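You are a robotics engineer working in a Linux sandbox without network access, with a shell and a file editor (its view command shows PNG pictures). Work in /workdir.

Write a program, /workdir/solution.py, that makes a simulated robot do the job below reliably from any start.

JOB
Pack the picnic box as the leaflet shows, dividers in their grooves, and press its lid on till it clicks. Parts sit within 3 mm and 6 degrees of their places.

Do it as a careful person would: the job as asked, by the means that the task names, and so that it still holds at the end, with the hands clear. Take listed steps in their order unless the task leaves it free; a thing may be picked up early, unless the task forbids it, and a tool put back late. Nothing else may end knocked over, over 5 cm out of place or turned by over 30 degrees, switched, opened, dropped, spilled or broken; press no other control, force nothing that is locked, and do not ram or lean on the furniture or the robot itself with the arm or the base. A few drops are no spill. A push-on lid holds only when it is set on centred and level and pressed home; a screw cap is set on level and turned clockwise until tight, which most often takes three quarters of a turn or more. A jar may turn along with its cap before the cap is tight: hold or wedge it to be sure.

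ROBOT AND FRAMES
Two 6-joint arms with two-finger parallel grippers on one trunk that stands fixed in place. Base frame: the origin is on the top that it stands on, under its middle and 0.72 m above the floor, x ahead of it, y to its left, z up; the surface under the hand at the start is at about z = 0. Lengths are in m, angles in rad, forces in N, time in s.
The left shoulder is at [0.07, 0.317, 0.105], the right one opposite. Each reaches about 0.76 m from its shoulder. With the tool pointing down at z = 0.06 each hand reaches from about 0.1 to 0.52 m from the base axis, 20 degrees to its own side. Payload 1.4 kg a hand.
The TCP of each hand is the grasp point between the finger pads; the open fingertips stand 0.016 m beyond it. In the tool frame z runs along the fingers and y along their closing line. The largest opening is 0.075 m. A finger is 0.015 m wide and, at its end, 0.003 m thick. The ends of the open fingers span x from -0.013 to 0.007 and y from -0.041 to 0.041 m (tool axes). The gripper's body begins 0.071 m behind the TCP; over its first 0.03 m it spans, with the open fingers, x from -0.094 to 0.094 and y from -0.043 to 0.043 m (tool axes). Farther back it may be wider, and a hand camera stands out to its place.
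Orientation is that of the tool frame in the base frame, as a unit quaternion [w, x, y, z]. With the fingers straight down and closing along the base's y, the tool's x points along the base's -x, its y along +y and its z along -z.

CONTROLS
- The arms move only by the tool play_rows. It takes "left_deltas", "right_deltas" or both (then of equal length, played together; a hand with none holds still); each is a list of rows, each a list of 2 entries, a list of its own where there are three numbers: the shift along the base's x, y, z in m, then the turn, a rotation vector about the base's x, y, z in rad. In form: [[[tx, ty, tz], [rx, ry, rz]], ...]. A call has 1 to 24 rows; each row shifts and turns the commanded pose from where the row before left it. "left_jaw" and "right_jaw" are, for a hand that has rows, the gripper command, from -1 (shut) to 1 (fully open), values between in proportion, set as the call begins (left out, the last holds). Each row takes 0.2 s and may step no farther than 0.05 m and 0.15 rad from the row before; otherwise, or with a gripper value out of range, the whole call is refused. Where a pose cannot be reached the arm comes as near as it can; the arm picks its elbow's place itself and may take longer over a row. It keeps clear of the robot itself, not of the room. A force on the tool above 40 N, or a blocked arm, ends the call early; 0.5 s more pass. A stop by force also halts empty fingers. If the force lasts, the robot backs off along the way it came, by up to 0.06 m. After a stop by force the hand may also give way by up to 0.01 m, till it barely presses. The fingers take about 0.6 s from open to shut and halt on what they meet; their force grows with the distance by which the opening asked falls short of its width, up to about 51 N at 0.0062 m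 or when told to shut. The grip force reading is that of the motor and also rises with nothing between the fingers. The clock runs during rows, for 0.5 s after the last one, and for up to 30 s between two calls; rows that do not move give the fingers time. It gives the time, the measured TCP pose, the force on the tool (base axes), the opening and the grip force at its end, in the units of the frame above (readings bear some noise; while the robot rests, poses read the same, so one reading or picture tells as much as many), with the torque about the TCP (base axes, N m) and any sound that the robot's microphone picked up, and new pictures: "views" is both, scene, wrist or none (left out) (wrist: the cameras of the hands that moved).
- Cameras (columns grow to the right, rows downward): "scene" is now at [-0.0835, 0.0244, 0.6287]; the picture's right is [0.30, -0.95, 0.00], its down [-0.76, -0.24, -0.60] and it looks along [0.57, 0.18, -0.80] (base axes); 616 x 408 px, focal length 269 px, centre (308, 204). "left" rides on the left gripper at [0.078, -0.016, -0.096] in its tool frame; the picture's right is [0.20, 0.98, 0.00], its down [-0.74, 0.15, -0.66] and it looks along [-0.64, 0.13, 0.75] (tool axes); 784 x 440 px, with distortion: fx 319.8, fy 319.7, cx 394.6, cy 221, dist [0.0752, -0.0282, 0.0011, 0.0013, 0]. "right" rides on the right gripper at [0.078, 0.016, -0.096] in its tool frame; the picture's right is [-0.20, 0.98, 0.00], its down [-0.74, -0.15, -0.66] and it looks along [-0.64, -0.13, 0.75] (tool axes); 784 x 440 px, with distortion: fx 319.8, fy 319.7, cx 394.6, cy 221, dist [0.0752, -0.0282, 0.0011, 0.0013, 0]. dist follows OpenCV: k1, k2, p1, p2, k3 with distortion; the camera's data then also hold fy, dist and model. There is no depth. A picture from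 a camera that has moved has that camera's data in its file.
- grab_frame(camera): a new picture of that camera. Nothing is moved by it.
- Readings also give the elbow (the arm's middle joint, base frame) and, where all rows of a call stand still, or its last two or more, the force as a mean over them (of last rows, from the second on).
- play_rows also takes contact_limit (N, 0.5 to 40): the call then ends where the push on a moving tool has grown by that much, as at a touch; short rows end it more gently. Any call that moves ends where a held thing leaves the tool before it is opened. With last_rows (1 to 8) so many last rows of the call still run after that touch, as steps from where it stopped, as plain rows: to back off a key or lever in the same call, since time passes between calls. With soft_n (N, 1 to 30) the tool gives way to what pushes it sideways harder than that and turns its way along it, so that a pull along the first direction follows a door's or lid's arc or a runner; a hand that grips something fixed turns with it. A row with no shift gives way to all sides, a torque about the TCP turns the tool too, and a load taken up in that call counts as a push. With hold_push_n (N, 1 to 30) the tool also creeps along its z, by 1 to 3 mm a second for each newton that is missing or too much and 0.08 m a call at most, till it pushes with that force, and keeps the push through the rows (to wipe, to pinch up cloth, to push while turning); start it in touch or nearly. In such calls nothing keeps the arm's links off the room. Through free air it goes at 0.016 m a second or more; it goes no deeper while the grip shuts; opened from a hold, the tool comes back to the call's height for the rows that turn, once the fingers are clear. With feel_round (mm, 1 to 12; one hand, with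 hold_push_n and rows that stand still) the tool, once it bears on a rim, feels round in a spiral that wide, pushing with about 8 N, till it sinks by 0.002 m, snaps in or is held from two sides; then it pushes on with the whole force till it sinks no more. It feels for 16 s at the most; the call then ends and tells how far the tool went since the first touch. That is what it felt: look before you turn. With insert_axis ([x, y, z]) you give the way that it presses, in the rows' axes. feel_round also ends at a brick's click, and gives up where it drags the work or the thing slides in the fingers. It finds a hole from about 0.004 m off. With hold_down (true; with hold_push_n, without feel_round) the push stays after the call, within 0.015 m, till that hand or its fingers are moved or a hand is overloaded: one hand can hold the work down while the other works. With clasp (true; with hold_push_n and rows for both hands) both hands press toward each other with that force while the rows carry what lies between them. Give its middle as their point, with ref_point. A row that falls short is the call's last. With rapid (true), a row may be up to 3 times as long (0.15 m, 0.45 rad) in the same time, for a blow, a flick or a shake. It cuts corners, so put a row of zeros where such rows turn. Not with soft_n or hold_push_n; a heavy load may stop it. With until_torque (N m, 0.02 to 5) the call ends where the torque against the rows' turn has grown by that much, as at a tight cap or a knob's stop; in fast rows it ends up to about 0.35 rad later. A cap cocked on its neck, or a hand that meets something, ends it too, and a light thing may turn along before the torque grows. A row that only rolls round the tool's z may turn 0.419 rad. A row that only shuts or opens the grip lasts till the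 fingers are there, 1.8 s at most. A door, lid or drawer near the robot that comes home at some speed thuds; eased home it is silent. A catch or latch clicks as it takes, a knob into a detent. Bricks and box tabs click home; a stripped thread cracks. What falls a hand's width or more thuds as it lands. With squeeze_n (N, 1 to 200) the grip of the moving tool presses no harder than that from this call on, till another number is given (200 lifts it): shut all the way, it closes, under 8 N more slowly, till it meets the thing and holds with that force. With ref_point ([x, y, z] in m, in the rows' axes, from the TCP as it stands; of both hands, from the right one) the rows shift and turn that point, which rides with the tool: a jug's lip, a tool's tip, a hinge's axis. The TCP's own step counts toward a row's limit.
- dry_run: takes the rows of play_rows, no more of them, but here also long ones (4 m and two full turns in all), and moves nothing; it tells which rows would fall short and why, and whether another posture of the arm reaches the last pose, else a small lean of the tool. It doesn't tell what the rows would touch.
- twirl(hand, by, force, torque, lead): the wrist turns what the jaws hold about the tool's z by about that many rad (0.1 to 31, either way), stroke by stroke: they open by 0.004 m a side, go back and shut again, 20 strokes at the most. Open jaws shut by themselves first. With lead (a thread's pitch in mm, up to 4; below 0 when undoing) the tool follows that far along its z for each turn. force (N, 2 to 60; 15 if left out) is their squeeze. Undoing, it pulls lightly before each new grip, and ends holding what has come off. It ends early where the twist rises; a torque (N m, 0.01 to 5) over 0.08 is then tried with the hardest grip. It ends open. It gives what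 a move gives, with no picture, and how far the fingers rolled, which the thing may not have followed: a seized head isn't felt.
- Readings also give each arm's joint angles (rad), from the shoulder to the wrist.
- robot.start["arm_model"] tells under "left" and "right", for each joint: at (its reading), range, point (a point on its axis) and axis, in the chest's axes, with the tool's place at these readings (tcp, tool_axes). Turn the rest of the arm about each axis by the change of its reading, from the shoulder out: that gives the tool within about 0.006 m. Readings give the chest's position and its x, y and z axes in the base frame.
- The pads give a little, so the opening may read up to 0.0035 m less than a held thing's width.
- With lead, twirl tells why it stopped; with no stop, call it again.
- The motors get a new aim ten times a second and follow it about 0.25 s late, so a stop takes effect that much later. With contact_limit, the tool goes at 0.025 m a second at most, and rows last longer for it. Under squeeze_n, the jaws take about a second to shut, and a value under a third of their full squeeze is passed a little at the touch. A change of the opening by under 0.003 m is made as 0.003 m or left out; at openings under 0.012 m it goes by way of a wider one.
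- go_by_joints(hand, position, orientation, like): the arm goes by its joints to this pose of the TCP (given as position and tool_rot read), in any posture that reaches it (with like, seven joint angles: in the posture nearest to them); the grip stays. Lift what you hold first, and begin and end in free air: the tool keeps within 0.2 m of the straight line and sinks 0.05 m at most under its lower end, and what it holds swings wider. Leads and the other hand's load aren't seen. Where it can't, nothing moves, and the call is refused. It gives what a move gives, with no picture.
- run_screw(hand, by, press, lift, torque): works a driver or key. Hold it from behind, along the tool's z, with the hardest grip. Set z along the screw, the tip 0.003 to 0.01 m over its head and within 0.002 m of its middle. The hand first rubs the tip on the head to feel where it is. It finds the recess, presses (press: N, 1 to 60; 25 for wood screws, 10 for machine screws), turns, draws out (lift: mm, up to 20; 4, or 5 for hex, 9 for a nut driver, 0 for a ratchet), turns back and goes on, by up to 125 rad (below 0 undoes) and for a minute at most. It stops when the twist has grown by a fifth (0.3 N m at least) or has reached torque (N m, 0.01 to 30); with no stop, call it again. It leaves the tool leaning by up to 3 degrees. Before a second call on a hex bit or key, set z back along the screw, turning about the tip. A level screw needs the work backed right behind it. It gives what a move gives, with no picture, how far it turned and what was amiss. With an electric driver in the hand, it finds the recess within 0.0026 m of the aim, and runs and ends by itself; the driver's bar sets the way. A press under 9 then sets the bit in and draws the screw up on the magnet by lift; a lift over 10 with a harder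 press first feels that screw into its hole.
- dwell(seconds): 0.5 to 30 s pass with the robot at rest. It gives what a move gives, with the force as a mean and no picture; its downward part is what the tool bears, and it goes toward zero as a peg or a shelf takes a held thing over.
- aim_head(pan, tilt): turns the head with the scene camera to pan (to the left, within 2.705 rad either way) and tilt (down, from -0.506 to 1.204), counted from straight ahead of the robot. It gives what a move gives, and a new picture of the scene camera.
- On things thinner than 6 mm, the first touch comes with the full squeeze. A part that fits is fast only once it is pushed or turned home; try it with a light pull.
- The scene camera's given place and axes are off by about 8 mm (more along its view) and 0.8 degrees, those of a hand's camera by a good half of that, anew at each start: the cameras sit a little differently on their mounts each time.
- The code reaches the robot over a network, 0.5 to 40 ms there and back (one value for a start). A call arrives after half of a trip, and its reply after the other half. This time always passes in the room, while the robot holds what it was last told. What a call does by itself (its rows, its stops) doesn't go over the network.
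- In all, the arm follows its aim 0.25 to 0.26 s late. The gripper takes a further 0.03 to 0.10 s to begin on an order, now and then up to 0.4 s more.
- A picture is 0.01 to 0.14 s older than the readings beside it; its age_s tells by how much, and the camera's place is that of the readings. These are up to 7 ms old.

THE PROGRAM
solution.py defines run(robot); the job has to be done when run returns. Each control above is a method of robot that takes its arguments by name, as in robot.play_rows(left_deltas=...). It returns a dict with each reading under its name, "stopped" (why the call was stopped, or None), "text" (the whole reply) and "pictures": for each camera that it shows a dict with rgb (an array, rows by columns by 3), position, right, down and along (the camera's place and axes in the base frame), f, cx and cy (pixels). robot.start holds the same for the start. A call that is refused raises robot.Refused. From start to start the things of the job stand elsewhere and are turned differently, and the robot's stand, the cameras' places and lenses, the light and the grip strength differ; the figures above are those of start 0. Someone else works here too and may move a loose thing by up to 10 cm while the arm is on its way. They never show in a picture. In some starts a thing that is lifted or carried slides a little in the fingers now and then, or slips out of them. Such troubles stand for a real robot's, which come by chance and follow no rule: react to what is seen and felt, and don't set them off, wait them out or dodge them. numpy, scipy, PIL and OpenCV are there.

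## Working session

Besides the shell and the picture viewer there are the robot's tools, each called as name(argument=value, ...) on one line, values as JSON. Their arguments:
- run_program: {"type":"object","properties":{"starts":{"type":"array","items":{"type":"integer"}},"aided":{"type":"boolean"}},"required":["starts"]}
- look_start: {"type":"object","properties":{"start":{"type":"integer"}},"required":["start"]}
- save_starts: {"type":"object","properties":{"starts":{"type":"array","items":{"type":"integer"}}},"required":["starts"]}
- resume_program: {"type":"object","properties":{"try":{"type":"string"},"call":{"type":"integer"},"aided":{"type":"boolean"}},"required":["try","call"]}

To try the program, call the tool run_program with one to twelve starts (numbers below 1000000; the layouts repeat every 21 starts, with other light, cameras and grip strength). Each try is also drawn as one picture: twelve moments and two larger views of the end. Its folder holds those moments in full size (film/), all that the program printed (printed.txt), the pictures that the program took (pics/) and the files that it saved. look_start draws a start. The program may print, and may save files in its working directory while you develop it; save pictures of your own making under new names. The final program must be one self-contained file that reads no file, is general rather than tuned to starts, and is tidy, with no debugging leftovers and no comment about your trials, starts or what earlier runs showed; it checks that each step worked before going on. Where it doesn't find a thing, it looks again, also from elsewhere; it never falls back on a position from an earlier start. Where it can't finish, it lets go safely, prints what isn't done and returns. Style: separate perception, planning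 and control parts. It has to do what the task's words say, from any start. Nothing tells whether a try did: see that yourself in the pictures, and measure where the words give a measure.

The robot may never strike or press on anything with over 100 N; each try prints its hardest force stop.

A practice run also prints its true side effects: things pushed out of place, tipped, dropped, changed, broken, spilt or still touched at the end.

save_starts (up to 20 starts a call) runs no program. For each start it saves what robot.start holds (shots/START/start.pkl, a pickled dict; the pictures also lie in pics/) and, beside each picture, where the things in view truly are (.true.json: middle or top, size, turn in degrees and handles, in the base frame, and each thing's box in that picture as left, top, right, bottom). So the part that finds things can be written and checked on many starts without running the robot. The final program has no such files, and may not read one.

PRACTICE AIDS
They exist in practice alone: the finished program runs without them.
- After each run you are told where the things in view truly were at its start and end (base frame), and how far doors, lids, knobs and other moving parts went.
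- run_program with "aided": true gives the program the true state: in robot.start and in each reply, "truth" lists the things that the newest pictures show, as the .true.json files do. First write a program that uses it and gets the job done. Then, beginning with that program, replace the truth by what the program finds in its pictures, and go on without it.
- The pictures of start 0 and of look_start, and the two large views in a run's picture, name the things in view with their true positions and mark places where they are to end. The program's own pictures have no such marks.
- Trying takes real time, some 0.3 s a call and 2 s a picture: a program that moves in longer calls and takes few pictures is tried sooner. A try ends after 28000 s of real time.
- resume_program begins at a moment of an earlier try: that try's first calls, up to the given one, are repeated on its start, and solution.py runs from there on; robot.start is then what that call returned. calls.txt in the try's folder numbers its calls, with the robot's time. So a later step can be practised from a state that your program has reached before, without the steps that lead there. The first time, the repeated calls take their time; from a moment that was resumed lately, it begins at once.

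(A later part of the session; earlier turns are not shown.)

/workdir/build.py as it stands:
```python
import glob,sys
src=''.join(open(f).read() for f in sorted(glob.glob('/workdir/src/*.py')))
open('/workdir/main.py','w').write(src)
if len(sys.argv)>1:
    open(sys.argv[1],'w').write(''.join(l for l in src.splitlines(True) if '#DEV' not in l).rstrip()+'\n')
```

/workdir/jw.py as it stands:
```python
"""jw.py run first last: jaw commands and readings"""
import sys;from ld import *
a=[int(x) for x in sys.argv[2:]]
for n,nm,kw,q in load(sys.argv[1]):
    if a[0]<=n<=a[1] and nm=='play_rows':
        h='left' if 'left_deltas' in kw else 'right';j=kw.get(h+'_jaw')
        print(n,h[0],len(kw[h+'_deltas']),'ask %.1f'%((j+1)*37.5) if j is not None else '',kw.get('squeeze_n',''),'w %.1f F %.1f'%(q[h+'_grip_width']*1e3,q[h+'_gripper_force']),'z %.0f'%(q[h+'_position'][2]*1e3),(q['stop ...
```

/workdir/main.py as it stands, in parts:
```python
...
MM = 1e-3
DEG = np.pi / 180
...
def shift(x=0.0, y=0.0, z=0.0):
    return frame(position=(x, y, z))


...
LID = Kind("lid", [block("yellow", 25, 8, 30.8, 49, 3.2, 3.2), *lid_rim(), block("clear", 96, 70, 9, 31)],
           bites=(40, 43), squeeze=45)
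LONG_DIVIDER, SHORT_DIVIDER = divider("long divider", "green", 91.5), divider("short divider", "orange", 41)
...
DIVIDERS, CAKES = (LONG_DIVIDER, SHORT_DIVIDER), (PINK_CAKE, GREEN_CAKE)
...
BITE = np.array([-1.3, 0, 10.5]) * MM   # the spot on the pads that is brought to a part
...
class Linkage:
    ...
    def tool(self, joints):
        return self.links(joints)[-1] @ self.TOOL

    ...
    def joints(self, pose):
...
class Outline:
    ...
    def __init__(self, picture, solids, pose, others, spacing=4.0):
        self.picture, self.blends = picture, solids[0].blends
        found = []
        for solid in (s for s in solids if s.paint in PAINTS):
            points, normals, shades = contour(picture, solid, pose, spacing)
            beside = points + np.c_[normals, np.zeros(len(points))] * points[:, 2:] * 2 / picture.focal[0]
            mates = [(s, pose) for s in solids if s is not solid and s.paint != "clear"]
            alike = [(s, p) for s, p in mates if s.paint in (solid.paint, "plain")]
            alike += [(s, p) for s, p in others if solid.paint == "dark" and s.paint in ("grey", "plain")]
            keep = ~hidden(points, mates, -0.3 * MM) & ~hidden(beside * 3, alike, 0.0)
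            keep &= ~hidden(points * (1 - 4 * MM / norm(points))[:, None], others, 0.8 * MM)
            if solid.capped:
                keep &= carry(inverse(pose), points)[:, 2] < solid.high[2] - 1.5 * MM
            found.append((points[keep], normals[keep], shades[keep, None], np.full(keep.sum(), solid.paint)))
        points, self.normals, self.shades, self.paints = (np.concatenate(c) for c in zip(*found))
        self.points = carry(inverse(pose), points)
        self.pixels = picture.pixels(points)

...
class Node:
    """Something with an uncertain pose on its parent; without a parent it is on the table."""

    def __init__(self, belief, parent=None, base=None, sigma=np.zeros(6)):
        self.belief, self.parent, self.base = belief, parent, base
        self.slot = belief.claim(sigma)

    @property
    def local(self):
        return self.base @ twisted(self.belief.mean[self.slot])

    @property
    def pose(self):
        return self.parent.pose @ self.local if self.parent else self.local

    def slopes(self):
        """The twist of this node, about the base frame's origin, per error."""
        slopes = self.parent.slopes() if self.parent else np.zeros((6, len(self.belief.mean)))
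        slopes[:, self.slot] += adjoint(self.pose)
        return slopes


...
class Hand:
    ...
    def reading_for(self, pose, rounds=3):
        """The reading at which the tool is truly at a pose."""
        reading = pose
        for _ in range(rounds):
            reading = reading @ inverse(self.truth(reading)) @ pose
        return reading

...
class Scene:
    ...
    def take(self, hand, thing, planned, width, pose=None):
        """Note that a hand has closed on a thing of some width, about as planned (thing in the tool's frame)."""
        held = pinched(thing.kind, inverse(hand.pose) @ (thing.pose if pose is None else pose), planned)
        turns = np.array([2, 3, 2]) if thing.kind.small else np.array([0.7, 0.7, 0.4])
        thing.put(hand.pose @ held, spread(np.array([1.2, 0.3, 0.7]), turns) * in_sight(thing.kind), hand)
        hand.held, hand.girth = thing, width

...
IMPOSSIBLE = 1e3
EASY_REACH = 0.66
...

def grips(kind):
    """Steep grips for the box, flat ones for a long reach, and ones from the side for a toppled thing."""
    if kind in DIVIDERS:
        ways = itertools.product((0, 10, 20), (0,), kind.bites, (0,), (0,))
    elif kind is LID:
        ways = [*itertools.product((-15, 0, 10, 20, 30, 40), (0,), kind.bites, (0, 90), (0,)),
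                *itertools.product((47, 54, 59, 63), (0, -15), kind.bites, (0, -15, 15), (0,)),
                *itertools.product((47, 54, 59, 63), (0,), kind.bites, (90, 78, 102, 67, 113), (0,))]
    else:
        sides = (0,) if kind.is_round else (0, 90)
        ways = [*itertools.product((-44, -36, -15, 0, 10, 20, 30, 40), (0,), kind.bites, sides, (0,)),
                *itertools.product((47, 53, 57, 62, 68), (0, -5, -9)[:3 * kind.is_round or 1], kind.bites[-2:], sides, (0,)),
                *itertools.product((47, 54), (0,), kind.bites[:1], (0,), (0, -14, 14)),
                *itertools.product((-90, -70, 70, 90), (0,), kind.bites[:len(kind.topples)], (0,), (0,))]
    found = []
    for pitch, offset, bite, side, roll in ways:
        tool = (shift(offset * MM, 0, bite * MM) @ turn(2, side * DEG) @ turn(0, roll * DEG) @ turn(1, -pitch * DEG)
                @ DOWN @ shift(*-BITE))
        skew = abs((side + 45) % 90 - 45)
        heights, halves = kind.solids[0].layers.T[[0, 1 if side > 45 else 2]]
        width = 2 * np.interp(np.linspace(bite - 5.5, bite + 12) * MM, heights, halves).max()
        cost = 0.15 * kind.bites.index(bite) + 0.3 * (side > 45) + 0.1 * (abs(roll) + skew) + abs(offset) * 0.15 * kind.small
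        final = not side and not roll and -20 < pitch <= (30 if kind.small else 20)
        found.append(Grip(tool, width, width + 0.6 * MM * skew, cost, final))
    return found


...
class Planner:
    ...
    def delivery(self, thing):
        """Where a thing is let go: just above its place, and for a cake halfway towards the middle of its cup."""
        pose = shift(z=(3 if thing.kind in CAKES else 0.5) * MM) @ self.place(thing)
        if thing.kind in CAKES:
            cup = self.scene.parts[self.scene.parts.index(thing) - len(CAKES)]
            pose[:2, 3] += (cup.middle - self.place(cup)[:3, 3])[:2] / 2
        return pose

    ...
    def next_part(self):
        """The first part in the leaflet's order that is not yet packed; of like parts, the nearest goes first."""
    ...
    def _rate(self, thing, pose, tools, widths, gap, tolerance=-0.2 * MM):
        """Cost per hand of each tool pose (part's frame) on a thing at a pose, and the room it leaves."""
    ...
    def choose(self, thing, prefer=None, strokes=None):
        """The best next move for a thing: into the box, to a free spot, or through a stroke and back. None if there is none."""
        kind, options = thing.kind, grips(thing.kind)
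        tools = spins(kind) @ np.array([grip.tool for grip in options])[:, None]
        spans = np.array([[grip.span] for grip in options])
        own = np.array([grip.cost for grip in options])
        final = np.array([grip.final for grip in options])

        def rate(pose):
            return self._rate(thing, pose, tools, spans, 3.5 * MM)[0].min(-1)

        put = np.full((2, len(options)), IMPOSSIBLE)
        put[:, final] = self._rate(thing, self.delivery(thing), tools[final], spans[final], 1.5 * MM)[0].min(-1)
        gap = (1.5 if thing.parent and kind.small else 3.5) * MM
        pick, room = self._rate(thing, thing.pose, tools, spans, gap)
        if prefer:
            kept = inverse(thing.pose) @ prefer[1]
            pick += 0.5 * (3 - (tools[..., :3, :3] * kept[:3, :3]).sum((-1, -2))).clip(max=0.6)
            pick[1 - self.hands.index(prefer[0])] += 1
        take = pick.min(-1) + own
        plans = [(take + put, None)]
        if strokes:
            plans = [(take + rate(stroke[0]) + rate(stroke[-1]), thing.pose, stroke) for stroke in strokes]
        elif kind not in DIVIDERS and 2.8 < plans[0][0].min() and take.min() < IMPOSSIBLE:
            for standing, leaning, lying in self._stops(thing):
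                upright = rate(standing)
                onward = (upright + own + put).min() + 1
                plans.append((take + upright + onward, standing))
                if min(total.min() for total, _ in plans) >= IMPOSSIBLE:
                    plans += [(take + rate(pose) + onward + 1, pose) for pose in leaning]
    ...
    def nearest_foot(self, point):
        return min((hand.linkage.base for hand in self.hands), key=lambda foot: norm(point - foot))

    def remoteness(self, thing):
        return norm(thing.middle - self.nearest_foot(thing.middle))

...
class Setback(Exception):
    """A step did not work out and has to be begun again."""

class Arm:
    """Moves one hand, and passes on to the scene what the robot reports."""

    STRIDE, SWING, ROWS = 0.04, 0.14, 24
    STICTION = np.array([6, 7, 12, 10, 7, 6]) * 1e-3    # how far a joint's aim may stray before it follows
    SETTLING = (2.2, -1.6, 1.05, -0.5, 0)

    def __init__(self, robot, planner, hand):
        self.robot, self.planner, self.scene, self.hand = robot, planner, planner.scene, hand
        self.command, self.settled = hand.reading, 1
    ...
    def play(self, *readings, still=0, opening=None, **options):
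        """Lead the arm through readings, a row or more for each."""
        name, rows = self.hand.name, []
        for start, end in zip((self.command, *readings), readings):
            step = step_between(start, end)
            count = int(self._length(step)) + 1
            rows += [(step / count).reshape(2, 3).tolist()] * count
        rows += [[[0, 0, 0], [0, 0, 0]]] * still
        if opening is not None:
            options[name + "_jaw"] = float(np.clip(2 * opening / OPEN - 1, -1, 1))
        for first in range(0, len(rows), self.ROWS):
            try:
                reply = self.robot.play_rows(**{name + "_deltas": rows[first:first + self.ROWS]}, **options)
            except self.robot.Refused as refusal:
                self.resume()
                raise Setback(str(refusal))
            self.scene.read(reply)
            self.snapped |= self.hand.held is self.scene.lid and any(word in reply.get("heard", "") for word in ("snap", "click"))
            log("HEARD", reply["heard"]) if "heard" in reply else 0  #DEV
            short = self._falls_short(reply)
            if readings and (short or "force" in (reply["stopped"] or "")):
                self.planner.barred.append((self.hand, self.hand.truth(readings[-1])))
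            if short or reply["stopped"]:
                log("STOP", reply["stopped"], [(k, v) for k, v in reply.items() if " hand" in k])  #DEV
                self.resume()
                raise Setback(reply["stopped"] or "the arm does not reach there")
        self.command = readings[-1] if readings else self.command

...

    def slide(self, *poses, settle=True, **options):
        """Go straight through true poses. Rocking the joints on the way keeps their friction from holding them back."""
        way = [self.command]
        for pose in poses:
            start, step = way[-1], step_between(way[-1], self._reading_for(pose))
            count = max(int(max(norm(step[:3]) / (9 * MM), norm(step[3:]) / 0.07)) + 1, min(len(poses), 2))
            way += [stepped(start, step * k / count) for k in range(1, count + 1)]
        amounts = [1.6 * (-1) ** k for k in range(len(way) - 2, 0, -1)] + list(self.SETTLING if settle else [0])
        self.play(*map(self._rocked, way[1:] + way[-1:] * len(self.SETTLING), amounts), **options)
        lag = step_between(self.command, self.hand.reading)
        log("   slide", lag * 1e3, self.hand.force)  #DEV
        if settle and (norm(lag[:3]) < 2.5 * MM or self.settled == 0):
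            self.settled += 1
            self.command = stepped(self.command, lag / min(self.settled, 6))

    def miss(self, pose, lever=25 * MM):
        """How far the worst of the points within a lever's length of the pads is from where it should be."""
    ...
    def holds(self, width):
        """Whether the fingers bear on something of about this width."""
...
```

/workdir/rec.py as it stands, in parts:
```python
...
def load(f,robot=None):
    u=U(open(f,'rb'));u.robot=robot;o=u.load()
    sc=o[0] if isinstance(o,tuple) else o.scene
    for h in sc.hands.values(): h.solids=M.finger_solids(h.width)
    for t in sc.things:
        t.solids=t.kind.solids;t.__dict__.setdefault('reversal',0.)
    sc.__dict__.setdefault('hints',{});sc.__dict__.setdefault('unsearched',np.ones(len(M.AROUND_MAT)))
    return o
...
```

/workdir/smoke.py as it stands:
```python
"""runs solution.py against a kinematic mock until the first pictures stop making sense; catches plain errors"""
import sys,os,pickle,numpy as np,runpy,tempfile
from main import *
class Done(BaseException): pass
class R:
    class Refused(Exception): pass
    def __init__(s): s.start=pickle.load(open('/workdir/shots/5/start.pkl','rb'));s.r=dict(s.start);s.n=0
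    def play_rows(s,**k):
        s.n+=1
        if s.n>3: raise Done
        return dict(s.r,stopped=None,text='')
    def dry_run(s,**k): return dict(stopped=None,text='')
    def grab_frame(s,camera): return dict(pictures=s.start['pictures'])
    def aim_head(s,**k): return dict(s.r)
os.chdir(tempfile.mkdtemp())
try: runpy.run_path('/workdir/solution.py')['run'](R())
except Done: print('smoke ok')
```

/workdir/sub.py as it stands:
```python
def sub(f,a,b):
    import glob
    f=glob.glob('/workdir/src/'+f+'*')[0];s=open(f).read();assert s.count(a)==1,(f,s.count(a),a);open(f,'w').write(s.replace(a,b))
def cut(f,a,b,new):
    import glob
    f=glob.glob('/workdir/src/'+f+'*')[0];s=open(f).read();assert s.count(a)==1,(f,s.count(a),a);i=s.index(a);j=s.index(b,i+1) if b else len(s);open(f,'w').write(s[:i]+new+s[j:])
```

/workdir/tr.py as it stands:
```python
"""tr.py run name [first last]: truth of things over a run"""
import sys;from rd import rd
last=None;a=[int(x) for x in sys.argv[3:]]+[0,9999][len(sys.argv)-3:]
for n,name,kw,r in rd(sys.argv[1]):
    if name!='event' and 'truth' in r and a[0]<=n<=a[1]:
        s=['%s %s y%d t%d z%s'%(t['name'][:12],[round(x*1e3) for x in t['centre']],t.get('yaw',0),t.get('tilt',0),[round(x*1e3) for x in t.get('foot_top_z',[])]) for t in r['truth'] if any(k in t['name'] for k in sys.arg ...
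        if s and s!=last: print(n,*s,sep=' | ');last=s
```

```bash
cd /workdir; cat > a.py <<'E'
import rec,main as M,numpy as np,glob
from main import *
np.set_printoptions(precision=1,linewidth=200,suppress=True)
for f in sorted(glob.glob('runs/033_start19/snap/cp*.pkl'))+[sorted(glob.glob(d+'/snap/cp*.pkl'))[-1] for d in glob.glob('runs/03[13]_start*')]:
    pk=rec.load(f);sc=pk.scene
    h=sc.hands['left'];m=sc.belief.mean;sd=np.sqrt(np.diag(sc.belief.cov))
    print(f[5:],'foot',m[h.footing][:3]*1e3,m[h.footing][3:]/DEG,'sd',sd[h.footing][:3]*1e3,'off',m[h.offsets]/DEG,'soft',m[h.softness]*1e3,'cam',m[h.camera.slot][:3]*1e3)
E
python3 a.py
```

```text
033_start19/snap/cp0000.pkl foot [0. 0. 0.] [0. 0. 0.] sd [7. 7. 7.] off [0. 0. 0. 0. 0. 0.] soft [0. 0. 0. 0. 0. 0.] cam [0. 0. 0.]
033_start19/snap/cp0006.pkl foot [-11.8  -1.3  -4. ] [ 0.1 -0.5 -0.2] sd [4.3 4.7 4.5] off [-0.8 -0.9  0.1 -0.7 -0.6 -0.2] soft [ 0.   0.2 -0.  -0.2  0.  -0. ] cam [-2.9  0.6 -3.2]
033_start19/snap/cp0056.pkl foot [-17.2  -5.5  -0.1] [ 0.1 -0.9  0. ] sd [2.5 2.6 2.5] off [ 0.1  0.8 -0.8 -1.2 -0.5 -1.1] soft [ 0.   1.  -0.9  4.1  6.9 -0. ] cam [-2.6  0.6 -3. ]
033_start19/snap/cp0107.pkl foot [-16.1  -5.3   0.9] [ 0.1 -1.3  0. ] sd [2.1 2.1 1.9] off [ 0.   1.3 -0.5 -1.6 -0.6 -1. ] soft [ 0.   0.6 -0.9  6.4  6.7  0. ] cam [-2.4  0.7 -3. ]
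033_start19/snap/cp0110.pkl foot [-15.9  -5.5   0.8] [ 0.1 -1.3  0. ] sd [2.1 2.1 1.9] off [ 0.   1.3 -0.5 -1.6 -0.6 -1.1] soft [ 0.   0.7 -0.8  6.4  7.   0. ] cam [-2.4  0.7 -3. ]
033_start19/snap/cp0135.pkl foot [-14.8  -6.5   0.9] [ 0.  -1.6  0.1] sd [1.9 1.9 1.6] off [ 0.2  1.3 -0.3 -1.7 -0.8 -1.3] soft [ 0.   1.  -0.7  6.5  5.1  0. ] cam [-2.4  0.6 -2.9]
033_start19/snap/cp0161.pkl foot [-16.2  -7.9   0.2] [ 0.1 -1.5  0.1] sd [1.5 1.7 1.3] off [ 0.4  1.3 -0.6 -1.6 -0.8 -1.4] soft [0.  0.4 0.1 7.9 6.4 0. ] cam [-2.5  0.5 -2.9]
033_start19/snap/cp0184.pkl foot [-16.   -7.8   0.9] [ 0.1 -1.4  0.1] sd [1.4 1.7 1.3] off [ 0.3  1.2 -0.7 -1.7 -0.8 -1.4] soft [0.  0.5 1.3 6.8 7.  0. ] cam [-2.5  0.5 -2.8]
033_start19/snap/cp0187.pkl foot [-16.3  -8.    1.1] [ 0.1 -1.4  0.1] sd [1.4 1.7 1.3] off [ 0.4  1.2 -0.9 -1.7 -0.8 -1.4] soft [0.  0.4 2.  3.7 7.4 0. ] cam [-2.5  0.5 -2.9]
033_start19/snap/cp0190.pkl foot [-16.4  -8.3   1.4] [ 0.  -1.4  0.1] sd [1.4 1.7 1.2] off [ 0.4  1.3 -1.3 -1.8 -0.8 -1.4] soft [0.  0.3 3.4 2.4 7.9 0. ] cam [-2.5  0.5 -2.9]
033_start19/snap/cp0193.pkl foot [-16.7  -8.6   1.6] [ 0.  -1.4  0.1] sd [1.4 1.7 1.2] off [ 0.4  1.3 -1.6 -1.8 -0.7 -1.4] soft [0.  0.1 4.4 1.1 8.2 0. ] cam [-2.5  0.5 -2.9]
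033_start19/snap/cp0196.pkl foot [-16.9  -8.8   1.8] [-0.  -1.4  0.1] sd [1.4 1.7 1.2] off [ 0.4  1.4 -1.8 -1.9 -0.7 -1.4] soft [ 0.   0.   5.3 -0.1  8.4  0. ] cam [-2.5  0.5 -2.9]
033_start19/snap/cp0199.pkl foot [-17.1  -8.9   2. ] [-0.  -1.4  0.1] sd [1.3 1.6 1.2] off [ 0.4  1.4 -2.  -1.9 -0.7 -1.4] soft [ 0.  -0.1  6.  -1.   8.6  0. ] cam [-2.5  0.5 -2.9]
033_start19/snap/cp0202.pkl foot [-17.2  -9.    2.2] [-0.  -1.4  0.1] sd [1.3 1.6 1.2] off [ 0.4  1.5 -2.2 -1.9 -0.7 -1.5] soft [ 0.  -0.1  6.7 -2.   8.8  0. ] cam [-2.5  0.5 -2.9]
033_start19/snap/cp0205.pkl foot [-17.3  -9.1   2.3] [-0.  -1.3  0.1] sd [1.3 1.6 1.2] off [ 0.4  1.5 -2.4 -1.9 -0.7 -1.5] soft [ 0.  -0.2  7.3 -2.8  8.9  0. ] cam [-2.5  0.4 -2.9]
033_start19/snap/cp0208.pkl foot [-17.4  -9.1   2.4] [-0.  -1.3  0.1] sd [1.3 1.6 1.2] off [ 0.4  1.5 -2.5 -2.  -0.7 -1.5] soft [ 0.  -0.2  7.8 -3.5  9.   0. ] cam [-2.5  0.4 -2.9]
033_start4/snap/cp0553.pkl foot [ 0.3  0.2 -3.2] [-0.1 -1.4  0.1] sd [0.6 0.7 0.6] off [ 0.3  0.8  0.5  3.2 -0.4  0. ] soft [ 0.   0.5 -0.9 11.6  9.5 -0. ] cam [ 4.8  4.6 -1.8]
033_start20/snap/cp0507.pkl foot [-4.7 -4.  -0.3] [ 0.1 -1.1  0.1] sd [0.7 0.8 0.7] off [ 0.4  0.5 -0.3  0.4 -0.6  5.3] soft [ 0.   0.8  1.   7.8 14.3  0. ] cam [-2.7 -5.8 -1.3]
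031_start9/snap/cp0738.pkl foot [ 5.6 -6.4 -2.2] [-0.1 -0.9  0.2] sd [0.7 0.8 0.6] off [ 0.7  0.6 -0.2  3.8 -1.5  1.8] soft [ 0.   0.5  0.8  9.  10.2 -0. ] cam [ 1.6  3.3 -3.7]
031_start0/snap/cp0469.pkl foot [ -9.2 -14.9   2. ] [-0.  -1.3  0.1] sd [0.8 1.1 0.7] off [ 0.4  0.6  0.9 -0.9 -0.8 -2.6] soft [ 0.   0.8 -1.2 10.7 11.7 -0. ] cam [-1.3 -0.6 -0.3]
033_start8/snap/cp0486.pkl foot [14.6 -5.9 -3.3] [ 0.  -0.7  0.1] sd [0.7 0.8 0.6] off [ 0.3  0.5 -0.4  3.1 -0.7 -4.5] soft [ 0.   0.7 -1.1  7.7 12.1  0. ] cam [-2.3 -0.6  0.7]
033_start19/snap/cp0208.pkl foot [-17.4  -9.1   2.4] [-0.  -1.3  0.1] sd [1.3 1.6 1.2] off [ 0.4  1.5 -2.5 -2.  -0.7 -1.5] soft [ 0.  -0.2  7.8 -3.5  9.   0. ] cam [-2.5  0.4 -2.9]
031_start16/snap/cp0464.pkl foot [-6.5 -3.2  1.1] [-0.1 -1.1  0.1] sd [0.7 0.8 0.8] off [ 0.2  0.8 -0.1  1.  -0.5  4.6] soft [ 0.   0.7  0.7  8.3 12.  -0. ] cam [-1.1  0.7 -2.6]
033_start18/snap/cp0548.pkl foot [ 3.3 -9.  -2.6] [-0.1 -1.  -0. ] sd [0.8 0.8 0.7] off [-0.2  0.6 -0.6  2.7  1.3 -3.9] soft [ 0.   0.4  1.3  6.9  7.8 -0. ] cam [ 0.2 -0.6 -2.9]
031_start4/snap/cp0423.pkl foot [-0.3 -5.2 -3.3] [-0.2 -1.4  0.2] sd [0.9 0.9 0.7] off [ 0.6  1.1  0.5  3.4 -0.4 -0.1] soft [ 0.   0.3 -1.7 10.8 10.4 -0. ] cam [ 4.8  4.6 -1.8]
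033_start15/snap/cp0491.pkl foot [-11.9   3.3   3.8] [-0.  -0.2 -0.1] sd [0.6 0.8 0.7] off [-0.2  0.   0.1 -2.8 -0.7  2.2] soft [ 0.   0.6  0.2  7.  11.  -0. ] cam [-4.  -1.7 -2.3]
031_start2/snap/cp0448.pkl foot [-11.9  -8.6  -3.3] [ 0.1 -0.9  0. ] sd [0.7 0.8 0.7] off [ 0.   0.7 -0.6  3.6  2.3  0. ] soft [ 0.   0.4  0.9  9.2 10.3  0. ] cam [-5.6  0.1 -1.2]
031_start19/snap/cp0583.pkl foot [-17.   -8.7   0.6] [-0.  -1.4  0.1] sd [0.7 0.9 0.6] off [ 0.4  1.2 -0.3 -1.8 -0.6 -1.4] soft [ 0.   0.3 -0.5  8.4  7.2 -0. ] cam [-2.4  0.5 -3. ]
```

```bash
cd /workdir; cat > e.py <<'E'
from sub import *
cut('e','def grips(kind):','    found = []','''def grips(kind, far):
    """Steep grips for the box, flat ones for a long reach, and ones from the side for a toppled thing."""
    ways = []

    def add(pitches, bites, offsets=(0,), sides=(0,), rolls=(0,)):
        ways.extend(itertools.product(pitches, bites, offsets, sides, rolls))

    if kind in DIVIDERS:
        add((0, 10, 20), kind.bites)
    elif kind is LID:
        add((-15, 0, 10, 20, 30, 40), kind.bites[:2], sides=(0, 90))
        flat = (47, 54, 59, 63, 65, 67)[:6 if far else 4], kind.bites[far:2 + far]
        add(*flat, (0, -16), (0, -15, 15, -27, 27))
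        add(*flat, sides=(90, 78, 102, 67, 113, 58, 122))
    else:
        sides, offsets = ((0,), (0, -5, -9)) if kind.is_round else ((0, 90), (0,))
        add((-44, -36, -15, 0, 10, 20, 30, 40), kind.bites, sides=sides)
        add((47, 53, 57, 62, 68, 73), kind.bites[-2:], offsets, sides, (0, -14, 14) if far else (0,))
        add((47, 54), kind.bites[:1], rolls=(0, -14, 14))
        add((-90, -70, 70, 90), kind.bites[:len(kind.topples)])
''')
sub('e','for pitch, offset, bite, side, roll in ways:','for pitch, bite, offset, side, roll in ways:')
sub('e','kind, options = thing.kind, grips(thing.kind)','kind, options = thing.kind, grips(thing.kind, self.remoteness(thing) > EASY_REACH)')
sub('b','bites=(40, 43), squeeze=45','bites=(40, 43, 45.5), squeeze=45')
sub('e','return min((hand.linkage.base for hand in self.hands), key','return min((hand.foot for hand in self.hands), key')
sub('e','self.remoteness(thing) > EASY_REACH)','bool(self.remoteness(thing) > EASY_REACH))')
sub('d','''    @property
    def pose(self):
        key = self.belief''','''    @property
    def foot(self):
        return self.linkage.base + self.belief.mean[self.footing][:3]

    @property
    def pose(self):
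        key = self.belief''')
E
python3 e.py; python3 build.py; cat > a.py <<'E'
import rec,main as M,numpy as np,time
from main import *
np.set_printoptions(precision=3,linewidth=200)
for cp in ('0184','0187','0208'):
  pk=rec.load('runs/033_start19/snap/cp%s.pkl'%cp);sc=pk.scene;pl=pk.planner
  r=pl.next_part()
  for t in (r,sc.lid):
    t0=time.time();m=pl.choose(t);print(t.kind.name,pl.remoteness(t),time.time()-t0)
    if m: 
        P=t.pose@m.tool;print('  ',m.cost,'tilt',np.arccos(-P[2,2])/DEG,'bite',(m.tool@shift(*BITE))[:3,3],m.hand.linkage.joints(m.hand.reading_for(P)))
E
python3 a.py; python3 tr.py 33.15 omelette 365 415 | cut -c1-170; sed -n '/^ 36[0-9]/,/^ 41[5-9]/p' runs/033_start15/dev.txt | grep -v "  look\|   slide" | cut -c1-170
```

```text
roll 0.70433871373014 14.764748573303223
   (np.float64(10.136102793044415), np.float64(0.0035369840334366996)) tilt 54.782918423433266 bite [ 0.008 -0.003  0.023] [ 0.525  1.209  0.565  0.433 -0.008 -0.192]
lid 0.7200250357584836 0.4377017021179199
   (np.float64(9.845227421560585), np.float64(0.0024499547718003535)) tilt 64.82112478494837 bite [0.    0.    0.045] [0.206 1.197 0.631 0.217 0.256 0.137]
roll 0.7045805590795328 14.718337535858154
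   (np.float64(10.10593354033077), np.float64(0.004779837155360752)) tilt 54.35022277705055 bite [ 0.009 -0.     0.023] [0.528 1.217 0.546 0.458 0.1   0.367]
lid 0.7157137249520252 0.2575850486755371
   (np.float64(9.63398048975342), np.float64(0.005915968703517752)) tilt 63.23634800836941 bite [0.    0.    0.045] [0.206 1.212 0.577 0.294 0.281 0.148]
roll 0.7050257016805616 12.663130521774292
   (np.float64(10.256478433027894), np.float64(0.004426241782058079)) tilt 54.66740970881772 bite [ 0.009 -0.     0.023] [0.536 1.213 0.55  0.46  0.077 0.357]
lid 0.7161807601886366 0.3663477897644043
   (np.float64(9.75708634034845), np.float64(0.005101266771144182)) tilt 63.5148856537282 bite [0.    0.    0.045] [0.207 1.217 0.565 0.305 0.284 0.149]
365 | omelette sli [247, 156, 21] y-135 t0 z[6, 35] | omelette sli [227, 97, 21] y147 t0 z[6, 35]
384 | omelette sli [248, 155, 21] y-135 t0 z[6, 35] | omelette sli [227, 97, 21] y147 t0 z[6, 35]
386 | omelette sli [248, 155, 80] y-135 t0 z[66, 95] | omelette sli [227, 97, 21] y147 t0 z[6, 35]
387 | omelette sli [248, 155, 80] y-135 t0 z[65, 95] | omelette sli [227, 97, 21] y147 t0 z[6, 35]
388 | omelette sli [351, 233, 81] y-135 t0 z[67, 96] | omelette sli [227, 97, 21] y147 t0 z[6, 35]
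390 | omelette sli [351, 233, 58] y-135 t1 z[43, 73] | omelette sli [227, 97, 21] y147 t0 z[6, 35]
392 | omelette sli [353, 232, 25] y-135 t0 z[10, 39] | omelette sli [227, 97, 21] y147 t0 z[6, 35]
396 | omelette sli [351, 232, 78] y-136 t0 z[64, 93] | omelette sli [227, 97, 21] y147 t0 z[6, 35]
398 | omelette sli [352, 232, 79] y-135 t1 z[64, 94] | omelette sli [227, 97, 21] y147 t0 z[6, 35]
400 | omelette sli [351, 234, 58] y-135 t1 z[43, 73] | omelette sli [227, 97, 21] y147 t0 z[6, 35]
402 | omelette sli [353, 232, 60] y-135 t0 z[46, 75] | omelette sli [227, 97, 21] y147 t0 z[6, 35]
403 | omelette sli [353, 232, 60] y-135 t0 z[45, 74] | omelette sli [227, 97, 21] y147 t0 z[6, 35]
404 | omelette sli [352, 232, 79] y-135 t0 z[64, 93] | omelette sli [227, 97, 21] y147 t0 z[6, 35]
406 | omelette sli [352, 232, 78] y-135 t0 z[64, 93] | omelette sli [227, 97, 21] y147 t0 z[6, 35]
408 | omelette sli [352, 233, 58] y-135 t0 z[44, 73] | omelette sli [227, 97, 21] y147 t0 z[6, 35]
410 | omelette sli [351, 233, 52] y-136 t1 z[37, 67] | omelette sli [227, 97, 21] y147 t0 z[6, 35]
411 | omelette sli [351, 233, 52] y-136 t1 z[37, 66] | omelette sli [227, 97, 21] y147 t0 z[6, 35]
412 | omelette sli [351, 232, 81] y-136 t1 z[66, 96] | omelette sli [227, 97, 21] y147 t0 z[6, 35]
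414 | omelette sli [352, 232, 81] y-135 t0 z[66, 95] | omelette sli [227, 97, 21] y147 t0 z[6, 35]
 360  520.6  1215    miss [-0.3 -0.2  0.1 -5.9 -3.7  4.6]
 362  522.8  1219    miss [-0.3  0.6 -0.6 -1.5 -2.7  1.4]
 363  524.8  1222  nip 10.3 1 4.4 1.5
 366  527.7  1228 bring room 4.56155442263408
 367  530.8  1234    travel [-0.9  0.9 -0.1  2.2  2.8 -4.8]
 370  532.9  1242    miss [-0.4 -0.7  0.2  2.2  3.6  1.8]
 372  535.5  1249    miss [ 0.1  0.2  1.   2.4 -1.6  0.9]
 375  538.9  1258 DONE green cake 0.19 [-0.5 -0.1  0.1 -0.1  0.3 -0. ]
 375  538.9  1258 ===  green cake
 375  538.9  1258 PACKED green cake 0.19
 375  538.9  1258 ===  omelette
 375  538.9  1258 pick omelette left [0.7 6.3] [245.7 154.3  20.6] tilt 14 True
 377  541.8  1262    travel [  0.5   0.3   1.5  -0.2 -13.5   2.8]
 381  544.3  1270    miss [-0.4  0.7 -0.1 -0.9 -0.7 -2.8]
 383  546.6  1274    miss [-0.1  0.   0.   0.9  1.7 -2.9]
 384  548.6  1278  nip 10.6 1 2.3 0.8
 387  551.3  1284 bring room 6.389898506408044
 388  553.2  1287    travel [ 1.  -0.2 -0.7 -1.3 -4.7 -1.6]
 391  555.7  1295    miss [ 0.7 -0.1  0.3  0.5 -4.6 -1.6]
 392  557.8  1299 STOP stopped in row 8 (left hand): the held thing left the tool; the commanded pose is now the measured one [('stopped in row 8 (left hand)', 'the held 
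 392  557.8  1299 SETBACK stopped in row 8 (left hand): the held thing left the tool; the commanded pose is now the measured one
 392  557.8  1299 ===  omelette
 395  560.4  1305  holds 39.9 42.2 [0.4, 0.8, 1.1]
 397  562.4  1310 bring room 7.479702673611267
 398  563.6  1312    travel [-0.2 -0.6  0.3 -1.3  0.8  0.6]
 401  566.0  1320    miss [ 0.9 -1.   1.5 -8.2 -5.9  0.4]
 402  567.9  1323 STOP stopped in row 5 (left hand): the held thing left the tool; the commanded pose is now the measured one [('stopped in row 5 (left hand)', 'the held 
 402  567.9  1323 SETBACK stopped in row 5 (left hand): the held thing left the tool; the commanded pose is now the measured one
 402  567.9  1323 ===  omelette
 403  569.0  1326  holds 40.300000000000004 42.2 [2.4]
 405  570.1  1329 bring room 7.14128054240999
 406  571.4  1331    travel [-0.3 -0.4  0.9  3.3  7.  -3.3]
 409  573.8  1340    miss [-0.2 -0.4  1.1  1.3 -5.2 -2.9]
 410  574.6  1342 STOP stopped in row 1 (left hand): the held thing left the tool; the commanded pose is now the measured one [('stopped in row 1 (left hand)', 'the held 
 410  574.6  1342 SETBACK stopped in row 1 (left hand): the held thing left the tool; the commanded pose is now the measured one
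 410  574.6  1342 ===  omelette
 411  575.8  1344  holds 40.300000000000004 42.2 [1.6]
 413  577.1  1347 bring room 7.297784936779529
 414  578.4  1350    travel [-0.6  0.1 -0.7 -3.6 -1.4  0.7]
```

```bash
cd /workdir; cat > a.py <<'E'
import glob,re
from collections import defaultdict
res=defaultdict(list)
for f in sorted(glob.glob('runs/03[0-3]_start*/dev.txt')):
    kind=None;cur=None
    for l in open(f):
        w=l.split()
        if len(w)<4: continue
        if w[3]=='===': kind=' '.join(w[4:])
        if w[3]=='nip':
            if cur is None or cur[3]!='nip': cur=[0,0,0,'nip'];res[kind.split()[-1]].append(cur)
            cur[0],cur[1]=float(w[6]),float(w[7])
        elif cur and w[3] in('slide','travel'): cur[3]='go'
        if w[3]=='STOP' and 'left the tool' in l and cur and cur[3]=='go': cur[2]+=1
for k,v in res.items(): print(k,' '.join('%.1f/%.1f%s'%(a,b,'!'*c) for a,b,c,_ in sorted(v)))
E
python3 a.py; python3 jw.py 33.15 383 412 | cut -c1-200
```

```text
roll 1.6/1.1 1.6/1.8 1.8/1.2 1.9/0.6 1.9/0.8 1.9/1.0 2.0/0.7 2.0/1.1 2.0/1.2 2.0/1.3 2.1/1.1 2.2/0.4 2.2/0.6 2.2/0.7 2.2/0.8 2.2/0.9 2.2/0.9 2.2/1.0 2.2/1.1 2.2/1.1 2.2/1.1 2.2/1.4 2.2/1.4 2.2/1.5 2.3/0.6 2.3/0.7 2.3/0.8 2.3/1.3 2.3/1.3 2.3/2.5 2.4/0.9 2.4/1.5 2.5/0.6 2.5/0.8 2.5/0.9 2.5/1.0 2.5/1.1 2.5/1.2 2.5/1.2 2.5/1.3 2.5/1.6 2.5/1.6 2.5/1.7 2.5/2.4 2.6/0.5 2.6/0.8 2.6/1.0 2.6/1.0 2.6/1.2 2.6/1.4 2.6/1.6 2.6/1.6 2.6/1.8 2.8/0.7 2.8/1.1 2.8/1.1 2.8/1.4 3.3/2.5 4.5/2.7
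cake 1.7/0.6 1.8/0.9 2.0/0.7 2.1/0.4 2.2/0.9 2.2/1.2 2.3/1.0 2.4/1.0 2.5/1.0 2.5/1.8 2.6/0.4 2.6/0.8 2.7/0.0 2.7/0.6 2.7/0.7 2.7/0.8 2.7/0.8 2.8/0.4 2.8/0.6 2.8/0.7 2.8/1.0 2.8/1.1 3.0/0.5 3.0/0.7 3.0/1.0 3.5/1.1 3.9/1.5 4.3/2.0 4.3/3.4 4.4/1.4 4.4/1.5 4.4/1.7 4.4/1.7 4.7/1.7 4.7/2.1
omelette 1.6/2.3 1.7/0.9 1.7/2.0 1.8/2.5 1.9/0.8 1.9/0.8!!! 1.9/1.4 1.9/2.7 2.1/0.9! 2.2/1.0!! 2.2/1.4 2.2/1.4 2.2/1.6 2.3/0.8!!! 2.4/1.2 2.4/1.2 2.4/1.6 2.5/0.6 2.5/0.6 2.5/2.2 2.6/0.4 2.6/0.5 2.7/1.1
384 l 2 ask 0.0 1 w 39.9 F 0.8 z 32  548.6
385 l 1 ask 40.1 200 w 39.9 F 0.7 z 32  549.4
386 l 7   w 40.3 F 2.6 z 92  551.3
388 l 6   w 40.3 F 2.4 z 92  553.2
390 l 7   w 40.3 F 2.1 z 70  555.7
392 l 8   w 40.3 F 1.3 z 35 stopped in row 8 (left hand): the held thing left  557.8
393 l 3   w 39.9 F 0.4 z 35  558.9
394 l 1   w 39.9 F 0.8 z 35  559.7
395 l 1   w 39.9 F 1.1 z 35  560.4
396 l 7   w 40.6 F 3.5 z 90  562.4
398 l 3   w 40.3 F 2.4 z 91  563.6
400 l 7   w 40.3 F 2.3 z 71  566.0
402 l 5   w 40.3 F 2.7 z 74 stopped in row 5 (left hand): the held thing left  567.9
403 l 3   w 40.3 F 2.4 z 74  569.0
404 l 3   w 40.3 F 3.4 z 93  570.1
406 l 3   w 40.3 F 1.7 z 93  571.4
408 l 7   w 40.3 F 2.2 z 74  573.8
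410 l 8   w 40.3 F 1.9 z 68 stopped in row 1 (left hand): the held thing left  574.6
411 l 3   w 40.3 F 1.6 z 68  575.8
412 l 4   w 40.3 F 1.9 z 97  577.1
```

```bash
cd /workdir; cat > e.py <<'E'
from sub import *
sub('e','''        def rate(pose):
            return self._rate(thing, pose, tools, spans, 3.5 * MM)[0].min(-1)

        put = np.full((2, len(options)), IMPOSSIBLE)
        put[:, final] = self._rate(thing, self.delivery(thing), tools[final], spans[final], 1.5 * MM)[0].min(-1)
        gap''','''        def rate(pose, among=None, gap=3.5 * MM):
            among, costs = useful if among is None else among, np.full((2, len(options)), IMPOSSIBLE)
            costs[:, among] = self._rate(thing, pose, tools[among], spans[among], gap)[0].min(-1)
            return costs

        put = rate(self.delivery(thing), final, 1.5 * MM)
        gap''')
sub('e','''        plans = [(take + put, None)]
''','''        useful = final | (take.min(0) < IMPOSSIBLE) | thing.toppled
        plans = [(take + put, None)]
''')
sub('f','''class Arm:
''','''class Slip(Setback):
    """The robot reports that the held thing has left the fingers; with soft food that is often a false alarm."""


class Arm:
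''')
sub('f','''                raise Setback(reply["stopped"] or "the arm does not reach there")''','''                reason = reply["stopped"] or "the arm does not reach there"
                raise Slip(reason) if "left the tool" in reason else Setback(reason)''')
sub('f','def slide(self, *poses, settle=True, **options):','def slide(self, *poses, settle=True, alarms=4, **options):')
sub('f','''        self.play(*map(self._rocked, way[1:] + way[-1:] * len(self.SETTLING), amounts), **options)
''','''        try:
            self.play(*map(self._rocked, way[1:] + way[-1:] * len(self.SETTLING), amounts), **options)
        except Slip:
            held = self.hand.held
            if not (alarms and held and not held.kind.squeeze and self.holds(self.hand.girth)):
                raise
            return self.slide(*poses, settle=settle, alarms=alarms - 1, **options)
''')
E
python3 e.py; python3 build.py; cat > a.py <<'E'
import rec,main as M,numpy as np,time
from main import *
np.set_printoptions(precision=3,linewidth=200)
for cp in ('0187',):
  pk=rec.load('runs/033_start19/snap/cp%s.pkl'%cp);sc=pk.scene;pl=pk.planner
  r=pl.next_part()
  for t in (r,sc.lid):
    t0=time.time();m=pl.choose(t);print(t.kind.name,pl.remoteness(t),time.time()-t0)
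    if m: 
        P=t.pose@m.tool;print('  ',m.cost,'tilt',np.arccos(-P[2,2])/DEG,'bite',(m.tool@shift(*BITE))[:3,3],m.hand.linkage.joints(m.hand.reading_for(P)))
E
python3 a.py; python3 fin.py 33; python3 fin.py 31; python3 smoke.py | tail -3
```

```text
roll 0.7045805590795328 2.758549928665161
   (np.float64(10.10593354033077), np.float64(0.004779837155360752)) tilt 54.35022277705055 bite [ 0.009 -0.     0.023] [0.528 1.217 0.546 0.458 0.1   0.367]
lid 0.7157137249520252 0.127180814743042
   (np.float64(9.63398048975342), np.float64(0.005915968703517752)) tilt 63.23634800836941 bite [0.    0.    0.045] [0.206 1.212 0.577 0.294 0.281 0.148]
15 LD(0.7 0.1) SD(0.3 -0.2) ro(0.8 -1.1) ro(0.5 -0.4) ro(0.9 -1.8) ro(0.6 -1.1) cu(0.4 -0.5) cu(-0.4 0.3) ca(-0.3 0.3 z14) ca(-1.1 -0.5 z14) om(-1.2 1.0 y2) om(0.2 0.3) bo(-1.0 0.3)
18 LD(0.7 0.1) SD(0.3 -0.2) ro(0.1 -0.4) ro(1.2 0.3) ro(0.2 -1.1) ro(1.3 -1.8) cu(-0.3 1.7) cu(0.3 1.0) ca(0.4 1.0 z14) ca(-0.4 0.3 z14) om(0.9 1.7) om(1.0 1.0) bo(-0.3 -0.5)
19 LD(-0.0 -0.6) SD(-0.4 -1.0) ro(0.8 -1.1) ro(0.5 -0.4) ro(0.9 -1.8)
20 LD(-0.0 -0.6) SD(-0.4 -1.0) ro(0.1 -1.8) ro(0.5 -0.4) ro(0.2 -1.1) ro(-0.1 -0.4) cu(-1.1 -0.5) cu(-1.1 -1.9) ca(1.1 0.3 z14) ca(-1.8 -1.2 z14) om(0.2 1.0) om(-0.5 -0.5) bo(-1.0 -1.2)
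4 LD(0.7 0.1) SD(0.3 1.2) ro(-0.6 -1.1) ro(0.5 -0.4) ro(0.2 0.3) ro(-0.1 -0.4) cu(-1.1 1.0) cu(0.3 1.0) ca(1.1 1.7 z14) ca(-1.8 1.7 z14) om(-0.5 1.7) om(-1.2 0.3) bo(-1.7 -0.5)
8 LD(0.7 0.1) SD(0.3 -0.2) ro(0.1 -0.4) ro(0.5 -0.4) ro(0.9 -0.4) ro(0.6 0.3) cu(0.4 -0.5) cu(-0.4 0.3) ca(0.4 -0.5 z14) ca(-0.4 0.3 z14) om(0.9 0.3) om(1.0 1.0) bo(0.4 0.3)
0 LD(0.7 0.1) SD(-0.4 0.5) ro(-0.6 -1.1) ro(1.2 -1.1) ro(-0.5 -0.4) ro(1.3 1.0) cu(1.8 -0.5) cu(-0.4 0.3) ca(-1.1 1.0 z14) ca(-1.1 1.0 z14) om(1.6 1.0) om(-0.5 -0.5) bo(-1.0 0.3)
16 LD(0.7 0.1) SD(0.3 -0.2) ro(0.1 -1.8) ro(1.2 -1.1) ro(-0.5 -0.4) ro(-0.8 -2.5) cu(-0.3 0.3) cu(0.3 -0.5) ca(-0.3 -1.2 z14) ca(-1.1 1.0 z14) om(0.2 1.0) om(1.0 -0.5) bo(-0.3 -0.5)
19 LD(0.7 0.1) SD(0.3 -0.2) ro(0.8 0.3) ro(1.2 -1.1) ro(0.9 -0.4) ro(-0.1 -0.4) cu(0.4 1.0) cu(0.3 -0.5) ca(-1.1 -0.5 z14) ca(0.3 1.0 z14) om(0.9 0.3) om(1.7 0.3) bo(-0.3 -0.5)
2 LD(0.7 0.1) SD(0.3 -0.2) ro(0.8 -1.1) ro(0.5 -0.4) ro(0.2 -1.1) ro(-0.1 -0.4) cu(1.1 0.3) cu(1.7 -0.5) ca(1.1 0.3 z14) ca(-0.4 0.3 z14) om(0.9 -1.2) om(0.2 0.3) bo(-0.3 -0.5)
4 LD(0.0 0.8) SD(0.3 1.2) ro(0.1 -0.4) ro(0.5 1.0) ro(0.2 0.3) ro(-0.8 -1.1) cu(-1.1 1.0 t1) cu(-1.1 1.0) ca(-1.8 -1.2 t1 z14)
9 LD(0.7 0.1) SD(-0.4 0.5) ro(0.1 -0.4) ro(-0.2 0.3) ro(2.3 -0.4) ro(0.6 0.3) cu(-1.1 1.0) cu(-1.8 0.3) ca(-0.3 1.7 z14) ca(-1.1 -0.5 z14) om(-1.2 1.0) om(0.2 0.3) bo(-1.0 0.3)
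smoke ok
```

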